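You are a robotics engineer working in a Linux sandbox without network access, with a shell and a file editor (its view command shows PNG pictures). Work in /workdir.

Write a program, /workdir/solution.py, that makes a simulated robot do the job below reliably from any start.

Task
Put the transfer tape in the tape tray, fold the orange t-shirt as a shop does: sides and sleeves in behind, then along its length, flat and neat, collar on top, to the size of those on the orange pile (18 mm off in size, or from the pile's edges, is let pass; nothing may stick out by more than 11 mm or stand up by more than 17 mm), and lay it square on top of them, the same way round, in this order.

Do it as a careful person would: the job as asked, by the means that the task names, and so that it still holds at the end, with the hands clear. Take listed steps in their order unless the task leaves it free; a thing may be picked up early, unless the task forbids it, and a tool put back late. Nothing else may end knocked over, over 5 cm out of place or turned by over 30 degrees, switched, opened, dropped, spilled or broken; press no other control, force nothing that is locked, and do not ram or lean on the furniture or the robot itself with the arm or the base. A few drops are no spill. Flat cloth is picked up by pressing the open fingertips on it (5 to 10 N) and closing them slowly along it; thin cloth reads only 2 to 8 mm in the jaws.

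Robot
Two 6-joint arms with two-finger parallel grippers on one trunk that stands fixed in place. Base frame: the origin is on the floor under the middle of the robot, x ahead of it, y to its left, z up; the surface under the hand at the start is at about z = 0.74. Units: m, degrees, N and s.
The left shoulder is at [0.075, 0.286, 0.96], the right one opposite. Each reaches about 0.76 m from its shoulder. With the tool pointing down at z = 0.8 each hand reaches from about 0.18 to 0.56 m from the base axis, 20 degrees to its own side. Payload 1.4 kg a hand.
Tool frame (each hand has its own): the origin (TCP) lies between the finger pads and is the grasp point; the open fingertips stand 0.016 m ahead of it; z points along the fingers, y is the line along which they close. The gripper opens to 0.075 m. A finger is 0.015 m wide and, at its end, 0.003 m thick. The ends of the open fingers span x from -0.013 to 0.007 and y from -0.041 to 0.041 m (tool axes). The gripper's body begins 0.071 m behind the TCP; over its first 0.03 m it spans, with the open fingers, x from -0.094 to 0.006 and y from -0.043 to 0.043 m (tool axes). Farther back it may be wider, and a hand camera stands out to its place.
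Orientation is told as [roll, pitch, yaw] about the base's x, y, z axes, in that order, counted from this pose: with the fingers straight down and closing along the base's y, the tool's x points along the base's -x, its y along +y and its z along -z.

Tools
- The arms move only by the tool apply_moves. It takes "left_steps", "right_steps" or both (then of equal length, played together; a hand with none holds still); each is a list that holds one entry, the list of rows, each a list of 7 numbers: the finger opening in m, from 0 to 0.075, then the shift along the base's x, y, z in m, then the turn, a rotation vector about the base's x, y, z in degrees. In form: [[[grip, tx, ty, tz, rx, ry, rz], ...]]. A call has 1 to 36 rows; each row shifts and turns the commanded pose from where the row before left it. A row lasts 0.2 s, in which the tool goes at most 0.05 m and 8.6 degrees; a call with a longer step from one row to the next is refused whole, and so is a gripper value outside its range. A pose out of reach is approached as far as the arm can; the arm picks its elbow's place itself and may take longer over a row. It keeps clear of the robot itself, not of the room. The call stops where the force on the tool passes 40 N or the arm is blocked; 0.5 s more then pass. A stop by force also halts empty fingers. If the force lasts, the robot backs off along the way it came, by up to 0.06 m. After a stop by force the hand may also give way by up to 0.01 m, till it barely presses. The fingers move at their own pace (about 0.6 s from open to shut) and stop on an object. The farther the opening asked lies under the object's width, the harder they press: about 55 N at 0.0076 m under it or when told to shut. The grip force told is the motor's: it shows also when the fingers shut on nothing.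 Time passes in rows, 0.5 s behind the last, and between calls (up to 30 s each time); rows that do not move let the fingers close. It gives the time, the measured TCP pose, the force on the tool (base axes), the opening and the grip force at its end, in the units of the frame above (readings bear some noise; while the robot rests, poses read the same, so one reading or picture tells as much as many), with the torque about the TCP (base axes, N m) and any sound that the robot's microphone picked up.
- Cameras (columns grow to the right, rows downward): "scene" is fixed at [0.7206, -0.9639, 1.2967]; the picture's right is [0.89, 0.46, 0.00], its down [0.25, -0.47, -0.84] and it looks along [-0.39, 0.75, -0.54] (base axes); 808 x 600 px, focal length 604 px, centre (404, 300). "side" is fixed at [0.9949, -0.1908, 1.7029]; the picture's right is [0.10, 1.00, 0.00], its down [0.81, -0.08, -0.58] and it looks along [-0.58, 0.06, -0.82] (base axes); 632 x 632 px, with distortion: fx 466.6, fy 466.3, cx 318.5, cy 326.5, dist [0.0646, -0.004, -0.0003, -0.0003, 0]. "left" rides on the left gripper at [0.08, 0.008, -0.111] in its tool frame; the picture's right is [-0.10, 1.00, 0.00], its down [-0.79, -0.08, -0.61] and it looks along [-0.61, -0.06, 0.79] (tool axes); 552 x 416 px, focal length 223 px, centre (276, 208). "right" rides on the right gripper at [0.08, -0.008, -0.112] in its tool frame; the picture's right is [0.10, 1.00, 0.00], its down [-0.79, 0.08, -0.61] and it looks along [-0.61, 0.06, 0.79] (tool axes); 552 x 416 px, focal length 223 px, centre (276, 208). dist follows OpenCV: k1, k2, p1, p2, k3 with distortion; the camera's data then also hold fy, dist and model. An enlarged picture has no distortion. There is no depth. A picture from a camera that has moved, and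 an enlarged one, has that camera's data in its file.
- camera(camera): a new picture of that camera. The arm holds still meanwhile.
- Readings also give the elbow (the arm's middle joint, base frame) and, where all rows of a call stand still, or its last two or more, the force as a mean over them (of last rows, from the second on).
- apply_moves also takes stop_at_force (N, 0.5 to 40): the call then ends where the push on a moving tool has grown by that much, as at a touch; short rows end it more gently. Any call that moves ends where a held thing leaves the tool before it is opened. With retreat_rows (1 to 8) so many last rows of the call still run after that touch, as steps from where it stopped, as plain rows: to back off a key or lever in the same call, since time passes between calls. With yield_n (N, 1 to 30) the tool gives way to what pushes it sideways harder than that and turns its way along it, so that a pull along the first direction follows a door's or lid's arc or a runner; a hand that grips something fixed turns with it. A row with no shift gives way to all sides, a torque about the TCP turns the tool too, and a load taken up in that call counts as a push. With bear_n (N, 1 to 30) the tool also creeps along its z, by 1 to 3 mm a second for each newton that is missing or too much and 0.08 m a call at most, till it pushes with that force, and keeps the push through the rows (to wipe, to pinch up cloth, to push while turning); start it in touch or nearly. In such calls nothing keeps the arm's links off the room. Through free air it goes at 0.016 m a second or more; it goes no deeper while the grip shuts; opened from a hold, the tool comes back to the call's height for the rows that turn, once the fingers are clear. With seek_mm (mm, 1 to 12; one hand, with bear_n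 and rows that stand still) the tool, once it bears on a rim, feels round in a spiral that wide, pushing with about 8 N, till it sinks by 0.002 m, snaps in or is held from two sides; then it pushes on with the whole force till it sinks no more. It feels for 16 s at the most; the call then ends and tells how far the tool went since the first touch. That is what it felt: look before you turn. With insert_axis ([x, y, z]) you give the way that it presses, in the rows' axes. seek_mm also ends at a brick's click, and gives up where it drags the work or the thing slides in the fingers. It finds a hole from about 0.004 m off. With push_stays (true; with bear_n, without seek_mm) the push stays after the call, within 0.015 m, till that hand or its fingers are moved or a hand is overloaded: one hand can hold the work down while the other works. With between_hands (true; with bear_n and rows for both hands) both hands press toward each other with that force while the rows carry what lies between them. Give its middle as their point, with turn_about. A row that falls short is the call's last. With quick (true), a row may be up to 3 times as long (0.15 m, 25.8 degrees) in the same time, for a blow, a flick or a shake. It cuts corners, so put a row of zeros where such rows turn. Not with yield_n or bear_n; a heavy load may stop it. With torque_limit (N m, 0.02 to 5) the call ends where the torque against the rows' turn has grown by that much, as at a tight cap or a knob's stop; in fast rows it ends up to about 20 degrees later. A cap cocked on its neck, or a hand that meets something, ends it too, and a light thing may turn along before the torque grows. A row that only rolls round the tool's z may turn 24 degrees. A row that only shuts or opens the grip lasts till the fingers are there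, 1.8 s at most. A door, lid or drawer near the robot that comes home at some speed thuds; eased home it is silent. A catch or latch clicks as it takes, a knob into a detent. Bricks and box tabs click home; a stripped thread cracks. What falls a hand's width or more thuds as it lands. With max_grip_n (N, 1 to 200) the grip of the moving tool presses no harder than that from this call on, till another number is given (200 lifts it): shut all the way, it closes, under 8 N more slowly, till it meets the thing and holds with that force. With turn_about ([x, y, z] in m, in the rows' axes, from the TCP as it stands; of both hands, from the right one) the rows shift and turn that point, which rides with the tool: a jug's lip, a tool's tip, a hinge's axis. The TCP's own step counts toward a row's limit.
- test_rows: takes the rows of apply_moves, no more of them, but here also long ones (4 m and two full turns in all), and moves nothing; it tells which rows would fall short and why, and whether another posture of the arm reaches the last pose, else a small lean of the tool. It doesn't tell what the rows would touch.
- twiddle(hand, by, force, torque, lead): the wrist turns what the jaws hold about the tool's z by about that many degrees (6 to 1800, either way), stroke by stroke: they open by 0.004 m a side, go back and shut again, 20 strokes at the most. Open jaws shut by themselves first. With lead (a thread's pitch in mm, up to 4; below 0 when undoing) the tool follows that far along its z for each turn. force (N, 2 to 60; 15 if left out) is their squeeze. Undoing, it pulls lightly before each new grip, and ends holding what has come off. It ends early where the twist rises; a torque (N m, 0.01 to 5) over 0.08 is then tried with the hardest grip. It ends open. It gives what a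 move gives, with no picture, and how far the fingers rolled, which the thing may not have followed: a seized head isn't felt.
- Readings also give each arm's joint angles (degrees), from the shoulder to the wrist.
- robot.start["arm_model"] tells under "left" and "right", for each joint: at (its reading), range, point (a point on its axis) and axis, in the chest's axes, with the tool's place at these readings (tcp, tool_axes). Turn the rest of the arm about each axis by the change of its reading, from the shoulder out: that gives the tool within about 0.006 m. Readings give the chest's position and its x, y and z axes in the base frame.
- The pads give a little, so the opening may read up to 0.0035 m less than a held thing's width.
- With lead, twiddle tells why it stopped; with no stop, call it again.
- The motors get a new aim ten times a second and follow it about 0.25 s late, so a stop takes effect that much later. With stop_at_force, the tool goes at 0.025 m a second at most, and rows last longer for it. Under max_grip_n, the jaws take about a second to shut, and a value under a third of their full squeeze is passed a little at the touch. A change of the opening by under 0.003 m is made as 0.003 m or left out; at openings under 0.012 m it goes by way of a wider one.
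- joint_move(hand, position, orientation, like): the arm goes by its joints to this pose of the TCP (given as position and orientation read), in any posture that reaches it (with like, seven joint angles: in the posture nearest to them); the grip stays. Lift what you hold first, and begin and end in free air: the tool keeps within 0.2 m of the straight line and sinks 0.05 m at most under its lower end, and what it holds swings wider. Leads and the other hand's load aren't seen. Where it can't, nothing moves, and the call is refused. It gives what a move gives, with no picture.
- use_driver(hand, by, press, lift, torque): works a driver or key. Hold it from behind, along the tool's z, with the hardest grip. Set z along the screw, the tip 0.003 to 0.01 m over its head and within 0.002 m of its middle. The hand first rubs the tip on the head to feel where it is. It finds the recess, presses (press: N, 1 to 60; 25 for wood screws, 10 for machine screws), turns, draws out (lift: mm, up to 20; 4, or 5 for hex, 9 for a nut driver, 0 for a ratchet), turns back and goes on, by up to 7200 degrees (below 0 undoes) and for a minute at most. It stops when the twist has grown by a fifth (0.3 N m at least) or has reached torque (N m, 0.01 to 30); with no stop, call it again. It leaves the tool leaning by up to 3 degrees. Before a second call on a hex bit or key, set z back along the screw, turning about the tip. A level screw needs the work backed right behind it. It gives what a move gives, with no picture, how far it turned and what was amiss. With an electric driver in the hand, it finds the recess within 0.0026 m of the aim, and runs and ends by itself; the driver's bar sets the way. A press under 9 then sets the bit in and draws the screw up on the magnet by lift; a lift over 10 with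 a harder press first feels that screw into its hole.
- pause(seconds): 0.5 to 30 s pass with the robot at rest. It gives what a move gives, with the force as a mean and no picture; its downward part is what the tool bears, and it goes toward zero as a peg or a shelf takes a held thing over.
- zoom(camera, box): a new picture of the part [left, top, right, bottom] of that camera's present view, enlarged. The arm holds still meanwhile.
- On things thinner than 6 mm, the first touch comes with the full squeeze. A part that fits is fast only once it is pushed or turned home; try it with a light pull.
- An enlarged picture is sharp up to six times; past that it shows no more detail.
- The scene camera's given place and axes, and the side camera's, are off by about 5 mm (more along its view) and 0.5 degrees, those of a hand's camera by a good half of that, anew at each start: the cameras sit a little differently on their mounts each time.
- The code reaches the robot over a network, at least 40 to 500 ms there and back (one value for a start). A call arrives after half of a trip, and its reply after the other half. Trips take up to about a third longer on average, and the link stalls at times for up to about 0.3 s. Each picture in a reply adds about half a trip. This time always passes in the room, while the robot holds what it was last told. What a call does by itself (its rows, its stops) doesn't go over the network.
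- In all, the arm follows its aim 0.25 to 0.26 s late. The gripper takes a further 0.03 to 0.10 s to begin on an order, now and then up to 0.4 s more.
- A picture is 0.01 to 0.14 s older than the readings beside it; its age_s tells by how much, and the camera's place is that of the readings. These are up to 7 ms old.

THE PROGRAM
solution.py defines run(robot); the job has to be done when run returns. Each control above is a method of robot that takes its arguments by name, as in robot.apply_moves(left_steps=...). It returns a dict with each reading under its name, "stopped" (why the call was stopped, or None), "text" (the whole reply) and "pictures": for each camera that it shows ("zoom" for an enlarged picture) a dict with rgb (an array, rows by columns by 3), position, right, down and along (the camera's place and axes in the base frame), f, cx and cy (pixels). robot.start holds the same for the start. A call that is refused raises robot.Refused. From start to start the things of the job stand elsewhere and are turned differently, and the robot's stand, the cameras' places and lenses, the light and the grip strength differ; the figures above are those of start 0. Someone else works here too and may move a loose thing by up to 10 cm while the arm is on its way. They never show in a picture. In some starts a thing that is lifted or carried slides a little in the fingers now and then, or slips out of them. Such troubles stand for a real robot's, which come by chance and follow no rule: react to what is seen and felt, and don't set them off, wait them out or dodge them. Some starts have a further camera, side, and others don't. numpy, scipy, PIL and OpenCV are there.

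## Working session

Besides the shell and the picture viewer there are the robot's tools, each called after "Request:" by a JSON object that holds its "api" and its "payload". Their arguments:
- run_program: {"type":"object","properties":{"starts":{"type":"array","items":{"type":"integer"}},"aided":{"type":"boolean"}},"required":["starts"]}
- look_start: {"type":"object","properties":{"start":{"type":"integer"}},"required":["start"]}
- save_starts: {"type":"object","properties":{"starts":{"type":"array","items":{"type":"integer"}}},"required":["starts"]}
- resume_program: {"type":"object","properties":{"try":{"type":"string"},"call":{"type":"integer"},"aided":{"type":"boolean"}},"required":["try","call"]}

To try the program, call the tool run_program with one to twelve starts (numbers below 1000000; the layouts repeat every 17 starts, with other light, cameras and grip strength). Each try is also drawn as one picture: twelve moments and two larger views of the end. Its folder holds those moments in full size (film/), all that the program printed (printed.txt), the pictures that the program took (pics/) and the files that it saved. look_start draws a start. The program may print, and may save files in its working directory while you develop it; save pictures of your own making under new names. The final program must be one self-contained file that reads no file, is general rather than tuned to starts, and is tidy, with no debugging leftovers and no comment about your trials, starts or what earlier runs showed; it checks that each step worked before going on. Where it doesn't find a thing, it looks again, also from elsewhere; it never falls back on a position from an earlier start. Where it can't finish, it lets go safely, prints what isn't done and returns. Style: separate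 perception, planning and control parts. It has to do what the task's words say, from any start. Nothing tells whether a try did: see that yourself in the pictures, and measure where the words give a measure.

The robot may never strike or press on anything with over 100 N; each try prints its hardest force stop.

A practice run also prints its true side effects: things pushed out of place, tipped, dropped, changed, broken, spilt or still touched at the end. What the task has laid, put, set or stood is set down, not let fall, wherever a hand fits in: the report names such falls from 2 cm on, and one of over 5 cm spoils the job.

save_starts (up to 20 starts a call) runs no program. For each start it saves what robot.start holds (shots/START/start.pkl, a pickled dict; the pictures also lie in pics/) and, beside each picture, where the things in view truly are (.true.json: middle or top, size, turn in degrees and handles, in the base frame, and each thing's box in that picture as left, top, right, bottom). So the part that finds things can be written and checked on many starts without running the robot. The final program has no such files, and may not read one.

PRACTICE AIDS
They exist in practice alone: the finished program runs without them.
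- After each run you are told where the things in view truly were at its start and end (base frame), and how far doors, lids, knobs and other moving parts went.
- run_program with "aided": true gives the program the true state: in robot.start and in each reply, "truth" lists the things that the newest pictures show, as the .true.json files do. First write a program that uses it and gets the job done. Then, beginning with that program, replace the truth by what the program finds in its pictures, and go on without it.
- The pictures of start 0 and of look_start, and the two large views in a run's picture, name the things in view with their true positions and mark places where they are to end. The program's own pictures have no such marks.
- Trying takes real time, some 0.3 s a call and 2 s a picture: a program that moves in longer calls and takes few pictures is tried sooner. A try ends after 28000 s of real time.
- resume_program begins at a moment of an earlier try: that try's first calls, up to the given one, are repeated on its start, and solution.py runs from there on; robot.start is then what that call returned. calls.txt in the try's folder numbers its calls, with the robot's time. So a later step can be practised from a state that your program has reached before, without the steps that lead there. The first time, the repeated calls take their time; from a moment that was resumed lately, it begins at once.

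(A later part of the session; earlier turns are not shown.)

```bash
cd /workdir; sed -n '460,745p' solution.py
```

```text
    return Outline(np.vstack(points), np.vstack(normals))


def fit_side(outline, frame, start, end, reach=0.03):
    """The straight piece of the outline near a counterclockwise side, both in the frame's terms."""
    start, end = np.asarray(start, float), np.asarray(end, float)
    along, middle, half = unit(end - start), (start + end) / 2, length(end - start) / 2
    normal = along[::-1] * [1, -1]
    local = frame.local(outline.points) - middle
    s, offsets = local @ along, local @ normal
    near = (np.abs(s) < half) & (np.abs(offsets) < reach) & (outline.normals @ frame.axes.T @ normal > 0.8)
    if near.sum() < 8 or np.ptp(s[near]) < 0.6 * half:
        raise Trouble('an edge of the cloth is not where it should be')
    s, offsets = s[near], offsets[near]
    slope, offset = least_squares(lambda x: x[0] * s + x[1] - offsets, [0, np.median(offsets)],
                                  loss='cauchy', f_scale=0.002).x
    return Line(middle + offset * normal, unit(normal - slope * along))


def crossing(first, second):
    return np.linalg.solve([first.normal, second.normal],
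                           [first.normal @ first.point, second.normal @ second.point])


def fit_shape(outline, frame, shape):
    """Refines a polygon's frame so that it lies on the outline."""
    for reach in (0.03, 0.02, 0.012, 0.012):
        local = frame.local(outline.points)
        distances, normals = nearest_side(local, shape)
        good = (np.abs(distances) < reach) & (dot(normals @ frame.axes, outline.normals) > 0.85)
        if good.sum() < 30:
            raise Trouble('too little of the cloth is in view')
        slopes = np.c_[normals, dot(normals, local[:, ::-1] * [-1, 1])][good]
        u, v, angle = np.linalg.lstsq(slopes, distances[good], rcond=None)[0]
        frame = Frame(frame.at(u, v), frame.heading + np.degrees(angle))
    return frame


def best_of(options):
    """The thing with the highest score among pairs of a score and a thing, or None."""
    return max(options, key=lambda option: option[0], default=(0, None))[1]


def roll_likeness(view, blob, centre, axis):
    """How well the blue of a roll with this centre and axis agrees with the blue in a blob."""
    axis = axis * np.sign(axis @ (view.camera()[0] - centre))
    circle = turn(np.arange(0, 360, 15)[:, None] * axis) @ unit(np.cross(axis, [1, 2, 3]))
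    back, front, core = (np.int32(8 * view.pixels(centre + side * ROLL_HEIGHT / 2 * axis + diameter / 2 * circle) - 4)
                         for side, diameter in ((-1, ROLL_DIAMETER), (1, ROLL_DIAMETER), (1, ROLL_CORE)))
    drawn = cv2.fillPoly(np.zeros(view.azure.shape, np.uint8), [cv2.convexHull(np.r_[back, front])], 1, shift=3)
    drawn = cv2.fillPoly(drawn, [core], 0, shift=3)
    seen = cv2.fillPoly(np.zeros_like(drawn), [blob], 1) & view.azure
    return (drawn & seen).sum() / (drawn | seen).sum()


def roll_in(view, blob):
    """The roll that a blob shows, or None; it lies flat unless it looks clearly more like one on edge."""
    options = []
    for on_edge, axes in ((False, [UP]), (True, map(toward, range(0, 180, 10)))):
        z = TABLE + (ROLL_DIAMETER if on_edge else ROLL_HEIGHT) / 2
        hull = view.ground(cv2.convexHull(blob)[:, 0] + 0.5, z)
        centre, sides, _ = cv2.minAreaRect(hull[:, :2].astype(np.float32))
        if 0.1 < centre[0] < 0.75 and abs(centre[1]) < 0.8 and min(sides) > 0.018 and 0.045 < max(sides) < 0.085:
            for axis in axes:
                likeness = roll_likeness(view, blob, at_height(centre, z), axis)
                if not on_edge or likeness > 0.42:
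                    options.append((likeness - 0.12 * on_edge, Roll(at_height(centre, TABLE), axis, on_edge)))
    return best_of(options)


def find_tape(views):
    """The blue roll, from the view that shows it largest."""
    found = [(cv2.contourArea(blob), roll_in(view, blob)) for view in views
             for blob in blobs(cv2.dilate(opened(view.azure, 2).astype(np.uint8), np.ones((3, 3))), 60)
             if (blob.min(0) >= 2).all() and (blob.max(0) <= 2 * view.centre - 3).all()]
    return best_of(item for item in found if item[1])


def find_tray(views):
    """The dark tray that stands free on the table."""
    found = []
    for view in views:
        dark, pale = (view.shows(mask, map_at(TABLE + TRAY_HEIGHT / 2)) > 0.5 for mask in (view.dark, view.pale))
        for blob in blobs(opened(dark, 3), 0.007 / CELL ** 2):
            hull = cv2.convexHull(blob)
            inside = cv2.fillPoly(np.zeros(MAP_SHAPE, np.uint8), [hull], 1)
            ring = cv2.dilate(inside, np.ones((15, 15))) > cv2.dilate(inside, np.ones((7, 7)))
            corners = MAP_CORNER + CELL * cv2.boxPoints(cv2.minAreaRect(hull))[:, ::-1]
            short, long = sorted([corners[1] - corners[0], corners[2] - corners[1]], key=length)
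            filled = cv2.contourArea(hull) * CELL ** 2 / (length(short) * length(long))
            if pale[ring].mean() > 0.6 and filled > 0.8 and 0.1 < length(short) < 0.14 and 0.115 < length(long) < 0.16:
                found.append((-length(corners.mean(0) - view.camera()[0][:2]),
                              Box(Frame(corners.mean(0), heading_of(long)), length(long), length(short),
                                  TABLE + TRAY_HEIGHT)))
    return best_of(found)


def tray_is_under(view, tray):
    """Whether no table shows within the tray's rim, in a picture taken over it."""
    edge = tray.frame.world(rim(footprint(tray, 0.016)))
    return view.shows(view.pale, edge[None] + TRAY_HEIGHT / 2 * UP).mean() < 0.15


def find_other_cloth(views, shirt):
    """The middle of the largest orange thing beside the flat shirt."""
    votes = cloth_map(views, TABLE + 0.03)
    votes[nearest_side(shirt.local(map_at(CLOTH).reshape(-1, 3)), SHIRT)[0].reshape(MAP_SHAPE) < 0.035] = 0
    found = blobs(opened(votes > 0.5, 5), 0.012 / CELL ** 2)
    if found:
        return at_height(MAP_CORNER + CELL * np.array(cv2.minAreaRect(max(found, key=cv2.contourArea))[0])[::-1], TABLE)
    return None


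def print_islands(view, z):
    """The dark round spots that a pale print encloses: their places at the height z, and their pixels."""
    contours, nesting = cv2.findContours(view.pale.astype(np.uint8), cv2.RETR_CCOMP, cv2.CHAIN_APPROX_NONE)
    for index, contour in enumerate(contours):
        if nesting[0, index, 3] >= 0 and cv2.contourArea(contour) > 40:
            centre, sides, _ = cv2.minAreaRect(view.ground(contour[:, 0] + 0.5, z)[:, :2].astype(np.float32))
            pixel = view.pixels(at_height(centre, z)[None])
            dark = sample(view.red, pixel[None]) < 0.6 * np.median(view.red[view.orange])
            if dark and 0.02 < min(sides) and max(sides) < 0.05:
                yield np.array(centre), pixel


def find_hub(views, near, heights):
    """The dark hub of the printed gear, at the height where the views agree on it best."""
    sightings = []
    for view in views:
        islands = {length(centre - near[:2]): pixel for centre, pixel in print_islands(view, np.mean(heights))}
        if islands and min(islands) < 0.12:
            sightings.append((view, islands[min(islands)]))
    if len(sightings) < min(2, len(heights)):
        raise Trouble('the print is not to be seen')
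    places = np.array([[view.ground(pixel, z)[0] for view, pixel in sightings] for z in heights])
    return places[places.std(1).sum(1).argmin()].mean(0)


def silhouette(views, inner, z):
    """The outline of the piece of cloth round a point, as all views leave it at the height z."""
    steps = np.arange(-0.3, 0.3, 0.001)
    grid = at_height(inner, z) + np.dstack([*np.meshgrid(steps, steps), np.zeros((len(steps),) * 2)])

    def piece(mask):
        return next((blob for blob in blobs(mask, 10000)
                     if cv2.pointPolygonTest(cv2.convexHull(blob), (len(steps) // 2,) * 2, False) > 0), None)

    cloth = bare = np.zeros(grid.shape[:2], bool)
    for view in views:
        place = view.camera()[0]
        orange, within = view.shows(view.orange, grid) > 0.5, np.zeros(cloth.shape, np.uint8)
        blob = piece(orange)
        if blob is not None and cv2.contourArea(blob) > 0.75 * cv2.contourArea(cv2.convexHull(blob)):
            within = cv2.erode(cv2.fillPoly(within, [cv2.convexHull(blob)], 1), np.ones((13, 13)))
        steep = length((grid - place) * FLAT) < 1.3 * (place[2] - z)
        pale = view.shows(view.pale, grid) > 0.5
        cloth, bare = cloth | orange | (pale & (within > 0)), bare | (steep & pale & (within == 0))
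    blob = piece(opened(cloth & ~bare, 7))
    if blob is None:
        raise Trouble('the cloth is not where it should be')
    columns, rows = blob.T
    points = grid[rows, columns]
    normals = unit(np.cross(UP, np.roll(points, -4, 0) - np.roll(points, 4, 0)))
    sure = cv2.dilate(bare.astype(np.uint8), np.ones((9, 9)))[rows, columns] > 0
    return Outline(points[sure], normals[sure])


def edge_before(outline, frame, v):
    """How far along a frame the cloth begins at a distance v across it."""
    local = frame.local(outline.points)
    near = (np.abs(local[:, 1] - v) < 0.005) & (outline.normals @ frame.along < -0.3)
    if near.sum() < 3:
        raise Trouble('an edge of the cloth is not in view')
    return np.percentile(local[near, 0], 70)


def box_round(outline, collar, top):
    """The box round a folded shirt whose collar lies roughly in the given heading."""
    hull = outline.points[cv2.convexHull(outline.points[:, :2].astype(np.float32), returnPoints=False)[:, 0]]
    centre, _, angle = cv2.minAreaRect(hull[:, :2].astype(np.float32))
    heading = min(angle + np.arange(4) * 90, key=lambda heading: abs(wrap(heading - collar)))
    steps = np.linspace(-0.07, 0.07, 9)
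    for _ in range(3):
        frame = Frame(centre, wrap(heading))
        edge = rim(frame.local(hull), 40)
        edge = edge[edge[:, 0].argsort()]
        sides = [np.interp(steps, *edge[edge[:, 1] * sign > 0.05].T) for sign in (1, -1)]
        heading += np.degrees(np.polyfit(steps, np.mean(sides, 0), 1)[0])
    low, high = frame.local(hull).min(0), frame.local(hull).max(0)
    frame = Frame(frame.at(*(low + high) / 2), frame.heading)
    box = Box(frame, *(high - low), top, frame.local(hull))
    if not (0.17 < box.width < 0.27 and 0.19 < box.length < 0.29):
        raise Trouble('the cloth has not the size of a folded shirt')
    return box


def find_pile(views, near):
    """The top shirt of the pile, whose collar lies on the far side from the print, and the print's hub."""
    hub = find_hub(views, near, TABLE + np.arange(0.015, 0.08, 0.001))
    outline = silhouette(views, hub, hub[2] - 0.003)
    centre = cv2.minAreaRect(outline.points[:, :2].astype(np.float32))[0]
    return box_round(outline, heading_of(centre - hub[:2]), hub[2]), hub


def find_packet(views, expected):
    """The folded shirt on the table."""
    return box_round(silhouette(views, expected.origin, TABLE + 0.008), expected.heading, TABLE + 0.025)


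def find_on_pile(views, packet, pile):
    """The folded shirt on the pile and its corners, from what it adds to the pile's outline."""
    points, model = silhouette(views, pile.frame.origin, pile.top + 0.006).points, footprint(packet, 0.007)
    directions = np.array([toward(heading) for heading in range(0, 360, 10)]).T
    seen, bare = (points @ directions).max(0), (pile.frame.world(pile.shape) @ directions).max(0)

    def placed(x):
        return Frame(pile.frame.at(*x[:2]), pile.frame.heading + np.degrees(x[2] / CORNER_RADIUS))

    def misfits(x):
        return np.r_[np.maximum((placed(x).world(model) @ directions).max(0) + x[3], bare) - seen, 0.4 * x[3]]

    best = min((least_squares(misfits, guess + (0,), loss='soft_l1', f_scale=0.003, max_nfev=25)
                for guess in product((-0.012, 0.012), repeat=3)), key=lambda fit: fit.cost)
    if np.sqrt(np.mean(best.fun ** 2)) > 0.012:
        raise Trouble('the shirt on the pile has lost its shape')
    frame = placed(best.x)
    outermost = frame.world(corners_of(frame.local(points)))
    in_sight = nearest_side(pile.frame.local(outermost), pile.shape)[0] > 0.004
    return packet._replace(frame=frame), np.where(in_sight[:, None], outermost, frame.world(model))


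def lies_at(views, frame, shape, pile):
    """Whether the pictures bear out that cloth of this shape lies in the frame."""
    votes = cloth_map(views, CLOTH + 0.004)
    points, votes = map_at(CLOTH)[votes != 0], votes[votes != 0]
    beyond = nearest_side(frame.local(points), shape)[0]
    telling = (np.abs(np.abs(beyond) - 0.035) < 0.015) & (outside(points, pile) > 0.06)
    return (votes * beyond > 0)[telling].sum() <= 0.15 * telling.sum()


def measure_open_side(shirt, outline, half):
    """With one side folded in: that fold, the free corner of the hem, and the free cuff from the sleeve's tip."""
    near = fit_side(outline, shirt, (0.45, half), (0.05, half))
    side, hem, cuff, top = (fit_side(outline, shirt, start * MIRROR, end * MIRROR) for start, end in (
        (ARMPIT + [0.14, 0], HEM), (HEM, HEM * [1, 0]), (SLEEVE_TIP, CUFF_END), (SHOULDER, SLEEVE_TOP)))
    fold = Frame(shirt.at(*near.point), shirt.heading + heading_of(near.normal) - 90)
    return (Frame(fold.at(-near.point[0]), fold.heading), shirt.at(*crossing(side, hem)),
            Frame(shirt.at(*crossing(cuff, top)), shirt.heading + heading_of(cuff.normal) + 90))


def measure_strip(shirt, outline, half):
    """With both sides in: the frame midway between the folds, the width, and the shoulders' edges by the folds."""
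    left = fit_side(outline, shirt, (0.46, half), (0.04, half))
    right = fit_side(outline, shirt, (0.04, -half), (0.46, -half))
    heading = shirt.heading + heading_of(left.normal - right.normal) - 90
    middle = Frame(shirt.at(*(left.point + right.point) / 2), heading)
    strip, width, shoulders = Frame(middle.at(-0.25), middle.heading), left.point[1] - right.point[1], {}
    for hand, side in SIDE.items():
        fold = side * width / 2
        with suppress(Trouble):
            fold = fit_side(outline, strip, *[(0.03, fold), (0.09, fold)][::-side], 0.04).point[1]
        v = fold - side * 0.018
        shoulders[hand] = np.array([edge_before(outline, strip, v), v])
    return strip, width, shoulders


def find_hem(outline, strip, width):
    """The middle of the hem, after the strip was lifted by its shoulders."""
    hem = fit_side(outline, strip, (0.22, -0.08), (0.22, 0.08), 0.08)
    end = hem.point[0]
    right = fit_side(outline, strip, (end - 0.08, -width / 2), (end - 0.005, -width / 2), 0.04)
    corner = Frame(strip.at(*crossing(hem, right)), strip.heading + heading_of(hem.normal))
    return Frame(corner.at(0, width / 2), corner.heading)


def find_drift(views, expected, pile):
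    """How far the last corner of the towed shirt lies to the left of a frame that points out of that corner."""
    points = expected.local(outline_of(views, CLOTH + 0.004, pile).points)
    points = points[length(points) < 0.07]
    if len(points) < 8 or points[:, 0].max() < -0.035:
        raise Trouble('the corner of the shirt is not in view')
    return points[points[:, 0].argmax(), 1]


# ---------------------------------------------------------------- planning
```

```bash
cd /workdir; cp solution.py tmp/final_080.py; md5sum solution.py
```

```text
68e3e1b2ded8fb023b505ed7fd4f59e9  solution.py
```

Request:
{"api": "run_program", "payload": {"starts": [466,467,468,469,470,471,472,473,474,475,476,477]}}

```text
start 466: the program ran to its end; ended at 687 s after 465 calls; force stops 0; side effects: none; picture: runs/080_start466/film.png
truly, at the start (base frame, m): transfer tape middle [0.439, -0.358, 0.75], turned -157.0 degrees; tape tray top [0.5, 0.3, 0.744], turned -90.0 degrees; orange t-shirt middle [0.418, -0.103, 0.742], its own corners (two of the hem, then the upper outer ends) [[0.674, -0.29, 0.742], [0.681, 0.074, 0.743], [0.297, 0.174, 0.743], [0.286, -0.375, 0.743]], the middle of its top edge [0.194, -0.099, 0.742], 100% lying open; folded orange t-shirt middle [0.32, -0.545, 0.771], turned -82.0 degrees; folded orange t-shirt middle [0.322, -0.548, 0.75], turned -85.0 degrees; tape tray middle [0.5, 0.3, 0.754], turned -90.0 degrees
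truly, at the end (base frame, m): transfer tape middle [0.491, 0.296, 0.754], turned -79.0 degrees; tape tray top [0.5, 0.3, 0.744], turned -90.0 degrees; orange t-shirt middle [0.293, -0.551, 0.791], its own corners (two of the hem, then the upper outer ends) [[0.42, -0.507, 0.797], [0.438, -0.584, 0.794], [0.262, -0.528, 0.786], [0.284, -0.586, 0.793]], the middle of its top edge [0.401, -0.55, 0.787], 29% lying open; folded orange t-shirt middle [0.32, -0.545, 0.771], turned -82.0 degrees; tape tray middle [0.5, 0.3, 0.754], turned -90.0 degrees; folded orange t-shirt middle [0.322, -0.548, 0.75], turned -85.0 degrees
truly, parts that move: blue mailer tuck flap turns from 90 (shut) to 0 (open) degrees: -0 at the start, -0 to -0 on the way, -0 at the end
Done: find the things.
Done: put the tape in its tray.
Done: fold the first side in.
Done: fold the second side in.
Done: fold the shirt along its length.
Done: lay it on the pile.
Done: pat it flat and square it on the pile.

start 467: the program ran to its end; ended at 589 s after 413 calls; force stops 0; side effects: none; picture: runs/080_start467/film.png
truly, at the start (base frame, m): transfer tape middle [0.535, -0.358, 0.75], turned -86.0 degrees; tape tray top [0.55, 0.5, 0.744], turned -90.0 degrees; orange t-shirt middle [0.475, 0.08, 0.742], its own corners (two of the hem, then the upper outer ends) [[0.741, -0.094, 0.742], [0.728, 0.271, 0.743], [0.339, 0.35, 0.743], [0.357, -0.199, 0.743]], the middle of its top edge [0.251, 0.072, 0.742], 100% lying open; folded orange t-shirt middle [0.322, -0.356, 0.771], turned -84.0 degrees; folded orange t-shirt middle [0.325, -0.36, 0.75], turned -86.0 degrees; tape tray middle [0.55, 0.5, 0.754], turned -90.0 degrees
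truly, at the end (base frame, m): transfer tape middle [0.545, 0.499, 0.754], turned 22.0 degrees; tape tray top [0.55, 0.5, 0.744], turned -90.0 degrees; orange t-shirt middle [0.305, -0.352, 0.792], its own corners (two of the hem, then the upper outer ends) [[0.432, -0.318, 0.79], [0.424, -0.373, 0.791], [0.297, -0.32, 0.79], [0.322, -0.4, 0.795]], the middle of its top edge [0.42, -0.341, 0.788], 27% lying open; folded orange t-shirt middle [0.322, -0.356, 0.771], turned -84.0 degrees; folded orange t-shirt middle [0.325, -0.36, 0.75], turned -86.0 degrees; tape tray middle [0.55, 0.5, 0.754], turned -90.0 degrees
Done: find the things.
Done: put the tape in its tray.
Done: fold the first side in.
A try failed: the cloth cannot be pinched up.
Done: fold the second side in.
Done: fold the shirt along its length.
Done: lay it on the pile.
Done: pat it flat and square it on the pile.

start 468: the program ran to its end; ended at 620 s after 402 calls; force stops 0; side effects: none; picture: runs/080_start468/film.png
truly, at the start (base frame, m): transfer tape middle [0.56, -0.242, 0.75], turned 8.0 degrees; tape tray top [0.5, 0.5, 0.744], turned -90.0 degrees; orange t-shirt middle [0.417, 0.114, 0.742], its own corners (two of the hem, then the upper outer ends) [[0.688, -0.051, 0.742], [0.665, 0.313, 0.743], [0.273, 0.38, 0.743], [0.308, -0.167, 0.743]], the middle of its top edge [0.193, 0.1, 0.742], 100% lying open; folded orange t-shirt middle [0.347, -0.329, 0.771], turned -95.0 degrees; folded orange t-shirt middle [0.344, -0.342, 0.75], turned -98.0 degrees; tape tray middle [0.5, 0.5, 0.754], turned -90.0 degrees
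truly, at the end (base frame, m): transfer tape middle [0.5, 0.5, 0.754], turned 92.0 degrees; tape tray top [0.5, 0.5, 0.744], turned -90.0 degrees; orange t-shirt middle [0.33, -0.326, 0.792], its own corners (two of the hem, then the upper outer ends) [[0.467, -0.309, 0.798], [0.454, -0.377, 0.793], [0.333, -0.323, 0.792], [0.293, -0.344, 0.792]], the middle of its top edge [0.443, -0.341, 0.788], 28% lying open; folded orange t-shirt middle [0.347, -0.329, 0.771], turned -95.0 degrees; folded orange t-shirt middle [0.344, -0.342, 0.75], turned -98.0 degrees; tape tray middle [0.5, 0.5, 0.754], turned -90.0 degrees
Done: find the things.
The tape is not in the hand.
Done: put the tape in its tray.
Done: fold the first side in.
Done: fold the second side in.
Done: fold the shirt along its length.
Done: lay it on the pile.
Done: pat it flat and square it on the pile.

start 469: the program ran to its end; ended at 473 s after 348 calls; force stops 0; side effects: none; picture: runs/080_start469/film.png
truly, at the start (base frame, m): transfer tape middle [0.537, -0.424, 0.75], turned -27.0 degrees; tape tray top [0.5, 0.4, 0.744], turned -90.0 degrees; orange t-shirt middle [0.416, 0.002, 0.742], its own corners (two of the hem, then the upper outer ends) [[0.653, -0.209, 0.742], [0.695, 0.153, 0.743], [0.322, 0.289, 0.743], [0.259, -0.256, 0.743]], the middle of its top edge [0.194, 0.028, 0.742], 100% lying open; folded orange t-shirt middle [0.291, -0.441, 0.771], turned -93.0 degrees; folded orange t-shirt middle [0.289, -0.453, 0.75], turned -96.0 degrees; tape tray middle [0.5, 0.4, 0.754], turned -90.0 degrees
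truly, at the end (base frame, m): transfer tape middle [0.498, 0.399, 0.754], turned 81.0 degrees; tape tray top [0.5, 0.4, 0.744], turned -90.0 degrees; orange t-shirt middle [0.272, -0.426, 0.792], its own corners (two of the hem, then the upper outer ends) [[0.405, -0.414, 0.798], [0.394, -0.466, 0.792], [0.269, -0.376, 0.791], [0.27, -0.457, 0.793]], the middle of its top edge [0.383, -0.424, 0.791], 28% lying open; folded orange t-shirt middle [0.291, -0.441, 0.771], turned -94.0 degrees; folded orange t-shirt middle [0.288, -0.453, 0.75], turned -96.0 degrees; tape tray middle [0.5, 0.4, 0.754], turned -90.0 degrees
truly, parts that move: blue mailer tuck flap turns from 90 (shut) to 0 (open) degrees: -0 at the start, -0 to -0 on the way, -0 at the end
Done: find the things.
Done: put the tape in its tray.
Done: fold the first side in.
A try failed: the cloth cannot be pinched up.
Done: fold the second side in.
Done: fold the shirt along its length.
Done: lay it on the pile.
Done: pat it flat and square it on the pile.

start 470: the program ran to its end; ended at 444 s after 332 calls; force stops 0; side effects: none; picture: runs/080_start470/film.png
truly, at the start (base frame, m): transfer tape middle [0.533, -0.294, 0.75], turned 25.0 degrees; tape tray top [0.5, 0.5, 0.744], turned -90.0 degrees; orange t-shirt middle [0.422, 0.114, 0.742], its own corners (two of the hem, then the upper outer ends) [[0.7, -0.04, 0.742], [0.661, 0.323, 0.743], [0.267, 0.373, 0.743], [0.325, -0.172, 0.743]], the middle of its top edge [0.199, 0.09, 0.742], 100% lying open; folded orange t-shirt middle [0.288, -0.376, 0.771], turned -90.0 degrees; folded orange t-shirt middle [0.285, -0.384, 0.75], turned -92.0 degrees
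truly, at the end (base frame, m): transfer tape middle [0.495, 0.497, 0.754], turned 129.0 degrees; tape tray top [0.5, 0.5, 0.744], turned -90.0 degrees; orange t-shirt middle [0.278, -0.377, 0.791], its own corners (two of the hem, then the upper outer ends) [[0.41, -0.353, 0.797], [0.408, -0.408, 0.795], [0.28, -0.338, 0.79], [0.257, -0.409, 0.796]], the middle of its top edge [0.391, -0.377, 0.789], 27% lying open; folded orange t-shirt middle [0.288, -0.376, 0.771], turned -90.0 degrees; folded orange t-shirt middle [0.285, -0.384, 0.75], turned -92.0 degrees; tape tray middle [0.5, 0.5, 0.754], turned -90.0 degrees
truly, parts that move: blue mailer tuck flap turns from 90 (shut) to 0 (open) degrees: -0 at the start, -0 to -0 on the way, -0 at the end
Done: find the things.
Done: put the tape in its tray.
Done: fold the first side in.
Done: fold the second side in.
Done: fold the shirt along its length.
Done: lay it on the pile.
Done: pat it flat and square it on the pile.

start 471: the program ran to its end; ended at 540 s after 335 calls; force stops 0; side effects: none; picture: runs/080_start471/film.png
truly, at the start (base frame, m): transfer tape middle [0.655, -0.387, 0.75], turned 60.0 degrees; tape tray top [0.55, 0.35, 0.744], turned -90.0 degrees; orange t-shirt middle [0.466, -0.048, 0.742], its own corners (two of the hem, then the upper outer ends) [[0.723, -0.234, 0.742], [0.728, 0.13, 0.743], [0.344, 0.228, 0.743], [0.335, -0.32, 0.743]], the middle of its top edge [0.242, -0.044, 0.742], 100% lying open; folded orange t-shirt middle [0.41, -0.479, 0.771], turned -91.0 degrees; folded orange t-shirt middle [0.408, -0.489, 0.75], turned -93.0 degrees; tape tray middle [0.55, 0.35, 0.754], turned -90.0 degrees
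truly, at the end (base frame, m): transfer tape middle [0.54, 0.348, 0.754], turned 150.0 degrees; tape tray top [0.55, 0.35, 0.744], turned -90.0 degrees; orange t-shirt middle [0.392, -0.478, 0.792], its own corners (two of the hem, then the upper outer ends) [[0.528, -0.458, 0.791], [0.526, -0.517, 0.793], [0.371, -0.453, 0.79], [0.345, -0.488, 0.791]], the middle of its top edge [0.504, -0.484, 0.787], 29% lying open; folded orange t-shirt middle [0.41, -0.48, 0.771], turned -91.0 degrees; folded orange t-shirt middle [0.408, -0.489, 0.75], turned -93.0 degrees; tape tray middle [0.55, 0.35, 0.754], turned -90.0 degrees
Done: find the things.
Done: put the tape in its tray.
Done: fold the first side in.
Done: fold the second side in.
Done: fold the shirt along its length.
Done: lay it on the pile.
Done: pat it flat and square it on the pile.

start 472: the program ran to its end; ended at 491 s after 331 calls; force stops 0; side effects: none; picture: runs/080_start472/film.png
truly, at the start (base frame, m): transfer tape middle [0.59, -0.311, 0.75], turned -2.0 degrees; tape tray top [0.55, 0.35, 0.744], turned -90.0 degrees; orange t-shirt middle [0.43, -0.042, 0.742], its own corners (two of the hem, then the upper outer ends) [[0.7, -0.209, 0.742], [0.679, 0.155, 0.743], [0.288, 0.225, 0.743], [0.319, -0.323, 0.743]], the middle of its top edge [0.206, -0.054, 0.742], 100% lying open; folded orange t-shirt middle [0.406, -0.517, 0.771], turned -87.0 degrees; folded orange t-shirt middle [0.405, -0.524, 0.75], turned -90.0 degrees; tape tray middle [0.55, 0.35, 0.754], turned -90.0 degrees
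truly, at the end (base frame, m): transfer tape middle [0.547, 0.348, 0.754], turned 84.0 degrees; tape tray top [0.55, 0.35, 0.744], turned -90.0 degrees; orange t-shirt middle [0.387, -0.521, 0.792], its own corners (two of the hem, then the upper outer ends) [[0.52, -0.49, 0.79], [0.525, -0.542, 0.795], [0.372, -0.491, 0.791], [0.368, -0.553, 0.793]], the middle of its top edge [0.496, -0.522, 0.789], 29% lying open; folded orange t-shirt middle [0.406, -0.517, 0.771], turned -87.0 degrees; folded orange t-shirt middle [0.405, -0.524, 0.75], turned -90.0 degrees; tape tray middle [0.55, 0.35, 0.754], turned -90.0 degrees
Done: find the things.
Done: put the tape in its tray.
Done: fold the first side in.
Done: fold the second side in.
Done: fold the shirt along its length.
Done: lay it on the pile.
Done: pat it flat and square it on the pile.

start 473: the program ran to its end; ended at 520 s after 394 calls; force stops 0; side effects: none; picture: runs/080_start473/film.png
truly, at the start (base frame, m): transfer tape middle [0.665, -0.256, 0.75], turned 87.0 degrees; tape tray top [0.5, 0.5, 0.744], turned -90.0 degrees; orange t-shirt middle [0.412, 0.091, 0.742], its own corners (two of the hem, then the upper outer ends) [[0.681, -0.076, 0.742], [0.661, 0.288, 0.743], [0.27, 0.358, 0.743], [0.301, -0.19, 0.743]], the middle of its top edge [0.188, 0.079, 0.742], 100% lying open; folded orange t-shirt middle [0.313, -0.324, 0.771], turned -67.0 degrees; folded orange t-shirt middle [0.315, -0.329, 0.75], turned -70.0 degrees
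truly, at the end (base frame, m): transfer tape middle [0.489, 0.497, 0.754], turned -179.0 degrees; tape tray top [0.5, 0.5, 0.744], turned -90.0 degrees; orange t-shirt middle [0.307, -0.326, 0.791], its own corners (two of the hem, then the upper outer ends) [[0.414, -0.259, 0.791], [0.437, -0.318, 0.792], [0.283, -0.299, 0.79], [0.348, -0.363, 0.796]], the middle of its top edge [0.415, -0.283, 0.788], 28% lying open; folded orange t-shirt middle [0.313, -0.324, 0.771], turned -67.0 degrees; folded orange t-shirt middle [0.315, -0.329, 0.75], turned -70.0 degrees; tape tray middle [0.5, 0.5, 0.754], turned -90.0 degrees
truly, parts that move: blue mailer tuck flap turns from 90 (shut) to 0 (open) degrees: -0 at the start, -0 to -0 on the way, -0 at the end
Done: find the things.
Done: put the tape in its tray.
Done: fold the first side in.
Done: fold the second side in.
Done: fold the shirt along its length.
Done: lay it on the pile.
Done: pat it flat and square it on the pile.

start 474: the program ran to its end; ended at 468 s after 324 calls; force stops 0; side effects: none; picture: runs/080_start474/film.png
truly, at the start (base frame, m): transfer tape middle [0.636, -0.384, 0.75], turned 175.0 degrees; tape tray top [0.55, 0.35, 0.744], turned -90.0 degrees; orange t-shirt middle [0.456, -0.03, 0.742], its own corners (two of the hem, then the upper outer ends) [[0.703, -0.228, 0.742], [0.727, 0.136, 0.743], [0.347, 0.253, 0.742], [0.312, -0.295, 0.743]], the middle of its top edge [0.232, -0.015, 0.742], 100% lying open; folded orange t-shirt middle [0.402, -0.482, 0.771], turned -102.0 degrees; folded orange t-shirt middle [0.399, -0.494, 0.75], turned -104.0 degrees; tape tray middle [0.55, 0.35, 0.754], turned -90.0 degrees
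truly, at the end (base frame, m): transfer tape middle [0.545, 0.349, 0.754], turned -94.0 degrees; tape tray top [0.55, 0.35, 0.744], turned -90.0 degrees; orange t-shirt middle [0.383, -0.481, 0.791], its own corners (two of the hem, then the upper outer ends) [[0.516, -0.485, 0.79], [0.501, -0.552, 0.794], [0.371, -0.466, 0.793], [0.388, -0.529, 0.796]], the middle of its top edge [0.489, -0.515, 0.787], 28% lying open; folded orange t-shirt middle [0.402, -0.482, 0.771], turned -102.0 degrees; folded orange t-shirt middle [0.399, -0.494, 0.75], turned -104.0 degrees; tape tray middle [0.55, 0.35, 0.754], turned -90.0 degrees
Done: find the things.
Done: put the tape in its tray.
Done: fold the first side in.
Done: fold the second side in.
Done: fold the shirt along its length.
Done: lay it on the pile.
Done: pat it flat and square it on the pile.

start 475: the program ran to its end; ended at 484 s after 352 calls; force stops 0; side effects: none; picture: runs/080_start475/film.png
truly, at the start (base frame, m): transfer tape middle [0.552, -0.37, 0.75], turned -41.0 degrees; tape tray top [0.5, 0.35, 0.744], turned -90.0 degrees; orange t-shirt middle [0.429, -0.032, 0.742], its own corners (two of the hem, then the upper outer ends) [[0.687, -0.217, 0.742], [0.69, 0.148, 0.743], [0.305, 0.244, 0.743], [0.3, -0.305, 0.743]], the middle of its top edge [0.205, -0.03, 0.742], 100% lying open; tape tray middle [0.5, 0.35, 0.754], turned -90.0 degrees; folded orange t-shirt middle [0.287, -0.458, 0.771], turned -101.0 degrees; folded orange t-shirt middle [0.283, -0.471, 0.75], turned -104.0 degrees
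truly, at the end (base frame, m): transfer tape middle [0.497, 0.348, 0.754], turned 43.0 degrees; tape tray top [0.5, 0.35, 0.744], turned -90.0 degrees; orange t-shirt middle [0.274, -0.453, 0.792], its own corners (two of the hem, then the upper outer ends) [[0.409, -0.449, 0.791], [0.389, -0.508, 0.792], [0.272, -0.426, 0.795], [0.237, -0.443, 0.79]], the middle of its top edge [0.386, -0.472, 0.787], 28% lying open; folded orange t-shirt middle [0.287, -0.458, 0.771], turned -101.0 degrees; folded orange t-shirt middle [0.283, -0.471, 0.75], turned -104.0 degrees; tape tray middle [0.5, 0.35, 0.754], turned -90.0 degrees
truly, parts that move: blue mailer tuck flap turns from 90 (shut) to 0 (open) degrees: -0 at the start, -0 to -0 on the way, -0 at the end
Done: find the things.
The tape is not in the hand.
Done: put the tape in its tray.
Done: fold the first side in.
Done: fold the second side in.
Done: fold the shirt along its length.
Done: lay it on the pile.
Done: pat it flat and square it on the pile.

start 476: the program ran to its end; ended at 724 s after 419 calls; force stops 0; side effects: none; picture: runs/080_start476/film.png
truly, at the start (base frame, m): transfer tape middle [0.602, -0.542, 0.75], turned -166.0 degrees; tape tray top [0.5, 0.3, 0.744], turned -90.0 degrees; orange t-shirt middle [0.42, -0.09, 0.742], its own corners (two of the hem, then the upper outer ends) [[0.691, -0.255, 0.742], [0.667, 0.109, 0.743], [0.276, 0.176, 0.743], [0.311, -0.372, 0.743]], the middle of its top edge [0.196, -0.104, 0.742], 100% lying open; folded orange t-shirt middle [0.277, -0.566, 0.771], turned -91.0 degrees; folded orange t-shirt middle [0.275, -0.576, 0.75], turned -94.0 degrees; tape tray middle [0.5, 0.3, 0.754], turned -90.0 degrees
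truly, at the end (base frame, m): transfer tape middle [0.5, 0.298, 0.754], turned -76.0 degrees; tape tray top [0.5, 0.3, 0.744], turned -90.0 degrees; orange t-shirt middle [0.256, -0.56, 0.792], its own corners (two of the hem, then the upper outer ends) [[0.389, -0.536, 0.799], [0.393, -0.597, 0.795], [0.237, -0.537, 0.788], [0.263, -0.599, 0.796]], the middle of its top edge [0.361, -0.56, 0.789], 29% lying open; tape tray middle [0.5, 0.3, 0.754], turned -90.0 degrees; folded orange t-shirt middle [0.277, -0.567, 0.771], turned -91.0 degrees; folded orange t-shirt middle [0.275, -0.576, 0.75], turned -94.0 degrees
Done: find the things.
The tape is not in the hand.
Done: put the tape in its tray.
Done: fold the first side in.
Done: fold the second side in.
Done: fold the shirt along its length.
Done: lay it on the pile.
Done: pat it flat and square it on the pile.

start 477: the program ran to its end; ended at 458 s after 322 calls; force stops 0; side effects: none; picture: runs/080_start477/film.png
truly, at the start (base frame, m): transfer tape middle [0.598, -0.54, 0.75], turned -159.0 degrees; tape tray top [0.5, 0.35, 0.744], turned -90.0 degrees; orange t-shirt middle [0.428, -0.033, 0.742], its own corners (two of the hem, then the upper outer ends) [[0.699, -0.198, 0.742], [0.675, 0.166, 0.743], [0.283, 0.233, 0.743], [0.32, -0.315, 0.742]], the middle of its top edge [0.204, -0.047, 0.742], 100% lying open; folded orange t-shirt middle [0.317, -0.503, 0.771], turned -100.0 degrees; folded orange t-shirt middle [0.314, -0.517, 0.75], turned -103.0 degrees; tape tray middle [0.5, 0.35, 0.754], turned -90.0 degrees
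truly, at the end (base frame, m): transfer tape middle [0.498, 0.35, 0.754], turned -51.0 degrees; tape tray top [0.5, 0.35, 0.744], turned -90.0 degrees; orange t-shirt middle [0.296, -0.504, 0.792], its own corners (two of the hem, then the upper outer ends) [[0.427, -0.505, 0.796], [0.415, -0.568, 0.794], [0.284, -0.467, 0.79], [0.305, -0.548, 0.795]], the middle of its top edge [0.404, -0.524, 0.787], 28% lying open; folded orange t-shirt middle [0.317, -0.504, 0.771], turned -100.0 degrees; folded orange t-shirt middle [0.314, -0.517, 0.75], turned -103.0 degrees; tape tray middle [0.5, 0.35, 0.754], turned -90.0 degrees
truly, parts that move: blue mailer tuck flap turns from 90 (shut) to 0 (open) degrees: -0 at the start, -0 to -0 on the way, -0 at the end
Done: find the things.
Done: put the tape in its tray.
Done: fold the first side in.
Done: fold the second side in.
Done: fold the shirt along its length.
Done: lay it on the pile.
Done: pat it flat and square it on the pile.
```

```bash
cd /workdir; for d in runs/080_start*; do echo "${d##*start}: $(grep -vc '^Done' $d/printed.txt) other lines; $(grep -c '^Done' $d/printed.txt) done; $(grep -v '^Done' $d/printed.txt | tr '\n' ' ')"; done; cat tmp/f1.py
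```

```text
466: 0 other lines; 7 done; 
467: 1 other lines; 7 done; A try failed: the cloth cannot be pinched up. 
468: 1 other lines; 7 done; The tape is not in the hand. 
469: 1 other lines; 7 done; A try failed: the cloth cannot be pinched up. 
470: 0 other lines; 7 done; 
471: 0 other lines; 7 done; 
472: 0 other lines; 7 done; 
473: 0 other lines; 7 done; 
474: 0 other lines; 7 done; 
475: 1 other lines; 7 done; The tape is not in the hand. 
476: 1 other lines; 7 done; The tape is not in the hand. 
477: 0 other lines; 7 done; 
import sys,glob,json,cv2,numpy as np
sys.path.insert(0,'/workdir/src')
from off import grid,label
ims=[]
for d in sorted(sum([glob.glob(f'/workdir/runs/{r}_start*') for r in sys.argv[1:]],[])):
    f=sorted(glob.glob(d+'/pics/*_right.png'))[-2]; im=cv2.imread(f); b,g,r=[im[...,i].astype(float) for i in range(3)]
    m=((r-g)/(r+g+8)>0.22).astype(np.uint8); m[260:]=0
    n,lab,st,c=cv2.connectedComponentsWithStats(m); k=1+st[1:,4].argmax(); x,y,w,h=st[k,:4]; s=max(w,h)*0.56
    M=np.array([[1,0,-(x+w/2-s)],[0,1,-(y+h/2-s)]])*(400/(2*s))
    ims.append(label(cv2.warpAffine(im,M,(400,400),flags=cv2.INTER_CUBIC),d.split('start')[-1]))
grid(ims,4)
```

```bash
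cd /workdir; python3 tmp/f1.py 080; python3 - <<'EOF'
import cv2
im=cv2.imread('/workdir/runs/080_start469/film.png'); print(im.shape)
EOF
ls runs/080_start469 runs/080_start469/film; for d in runs/080_start*; do echo "${d##*start} $(tail -1 $d/calls.txt | cut -c1-60)"; done
```

```text
(1000, 1280, 3)
runs/080_start469:
calls.txt
film
film.png
pics
printed.txt
solution.py

runs/080_start469/film:
00_0s.png
01_22s.png
02_47s.png
03_72s.png
04_95s.png
05_121s.png
06_162s.png
07_205s.png
08_256s.png
09_319s.png
10_394s.png
11_473s.png
466 465 686.5 s apply_moves
467 413 589.4 s apply_moves
468 402 619.4 s apply_moves
469 348 472.8 s apply_moves
470 332 443.6 s apply_moves
471 335 539.4 s apply_moves
472 331 490.6 s apply_moves
473 394 520.1 s apply_moves
474 324 467.5 s apply_moves
475 352 484.3 s apply_moves
476 419 723.6 s apply_moves
477 322 457.9 s apply_moves
```

View /workdir/tmp/m.png

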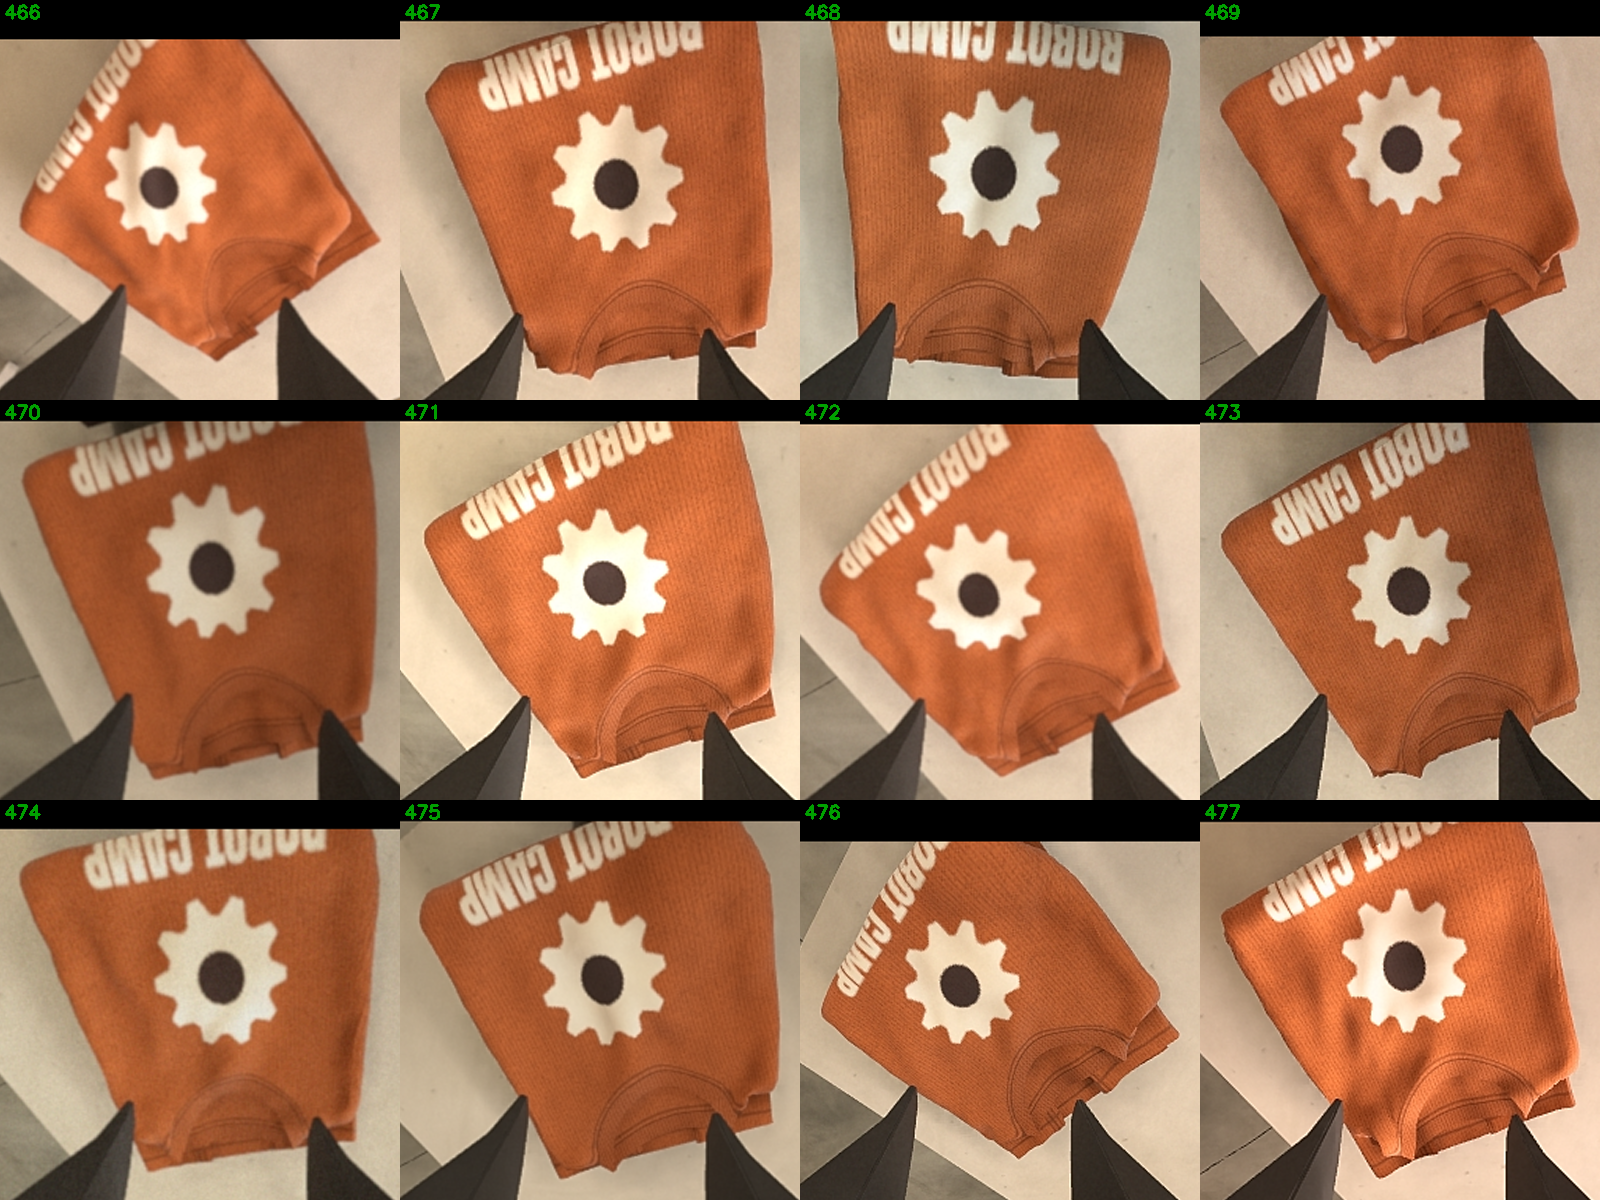

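```bash
cd /workdir; python3 - <<'EOF'
import numpy as np
D={466:((.293,-.551),(.42,-.507),(.438,-.584),(.401,-.55),(.32,-.545),-82),
467:((.305,-.352),(.432,-.318),(.424,-.373),(.42,-.341),(.322,-.356),-84),
468:((.33,-.326),(.467,-.309),(.454,-.377),(.443,-.341),(.347,-.329),-95),
469:((.272,-.426),(.405,-.414),(.394,-.466),(.383,-.424),(.291,-.441),-93.5),
470:((.278,-.377),(.41,-.353),(.408,-.408),(.391,-.377),(.288,-.376),-90),
471:((.392,-.478),(.528,-.458),(.526,-.517),(.504,-.484),(.41,-.48),-91),
472:((.387,-.521),(.52,-.49),(.525,-.542),(.496,-.522),(.406,-.517),-87),
473:((.307,-.326),(.414,-.259),(.437,-.318),(.415,-.283),(.313,-.324),-67),
474:((.383,-.481),(.516,-.485),(.501,-.552),(.489,-.515),(.402,-.482),-102),
475:((.274,-.453),(.409,-.449),(.389,-.508),(.386,-.472),(.287,-.458),-101),
476:((.256,-.56),(.389,-.536),(.393,-.597),(.361,-.56),(.277,-.567),-91),
477:((.296,-.504),(.427,-.505),(.415,-.568),(.404,-.524),(.317,-.504),-100)}
for n,(m,h1,h2,k,p,y) in D.items():
    a=np.radians(y+90); A=np.array([[np.cos(a),np.sin(a)],[-np.sin(a),np.cos(a)]]); f=lambda q:(1000*A@(np.array(q)-p)).round().astype(int).tolist()
    print(n,'mid',f(m),'hem',f(h1),f(h2),'neck',f(k))
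EOF
cp tmp/probe.py solution.py
```

```text
466 mid [-28, -2] hem [104, 24] [111, -55] neck [80, -16]
467 mid [-16, 6] hem [113, 26] [100, -28] neck [99, 5]
468 mid [-17, 2] hem [118, 30] [111, -38] neck [97, -4]
469 mid [-20, 14] hem [112, 34] [104, -19] neck [91, 23]
470 mid [-10, -1] hem [122, 23] [120, -32] neck [103, -1]
471 mid [-18, 2] hem [118, 24] [117, -35] neck [94, -2]
472 mid [-19, -3] hem [115, 21] [118, -31] neck [90, -10]
473 mid [-6, 1] hem [118, 20] [116, -43] neck [110, -2]
474 mid [-19, -3] hem [112, 21] [111, -48] neck [92, -14]
475 mid [-14, 2] hem [118, 32] [110, -30] neck [100, 5]
476 mid [-21, 7] hem [111, 33] [117, -28] neck [84, 8]
477 mid [-21, -4] hem [109, 18] [108, -46] neck [89, -5]
```

Request:
{"api": "resume_program", "payload": {"try": "080_start469", "call": 348, "aided": true}}

```text
start 469: the program ran to its end; ended at 474 s after 4 calls; force stops 0; side effects: none; picture: runs/081_start469/film.png
truly, at the start (base frame, m): transfer tape middle [0.537, -0.424, 0.75], turned -27.0 degrees; tape tray top [0.5, 0.4, 0.744], turned -90.0 degrees; orange t-shirt middle [0.416, 0.002, 0.742], its own corners (two of the hem, then the upper outer ends) [[0.653, -0.209, 0.742], [0.695, 0.153, 0.743], [0.322, 0.289, 0.743], [0.259, -0.256, 0.743]], the middle of its top edge [0.194, 0.028, 0.742], 100% lying open; folded orange t-shirt middle [0.291, -0.441, 0.771], turned -93.0 degrees; folded orange t-shirt middle [0.289, -0.453, 0.75], turned -96.0 degrees; tape tray middle [0.5, 0.4, 0.754], turned -90.0 degrees
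truly, at the end (base frame, m): transfer tape middle [0.498, 0.399, 0.754], turned 81.0 degrees; tape tray top [0.5, 0.4, 0.744], turned -90.0 degrees; orange t-shirt middle [0.272, -0.426, 0.792], its own corners (two of the hem, then the upper outer ends) [[0.405, -0.414, 0.798], [0.394, -0.466, 0.792], [0.269, -0.376, 0.791], [0.27, -0.457, 0.793]], the middle of its top edge [0.383, -0.424, 0.791], 28% lying open; folded orange t-shirt middle [0.291, -0.441, 0.771], turned -94.0 degrees; folded orange t-shirt middle [0.288, -0.453, 0.75], turned -96.0 degrees; tape tray middle [0.5, 0.4, 0.754], turned -90.0 degrees
truly, parts that move: blue mailer tuck flap turns from 90 (shut) to 0 (open) degrees: -0 at the start, -0 to -0 on the way, -0 at the end
corners [[-124, -99], [112, -84], [113, 110], [-118, 105]] top 0.817 size None pile [0.215, 0.244, 0.021]
```

```bash
cd /workdir; cp tmp/final_080.py solution.py
```

```text
(no output)
```

```bash
cd /workdir; md5sum solution.py tmp/final_080.py
```

```text
68e3e1b2ded8fb023b505ed7fd4f59e9  solution.py
68e3e1b2ded8fb023b505ed7fd4f59e9  tmp/final_080.py
```

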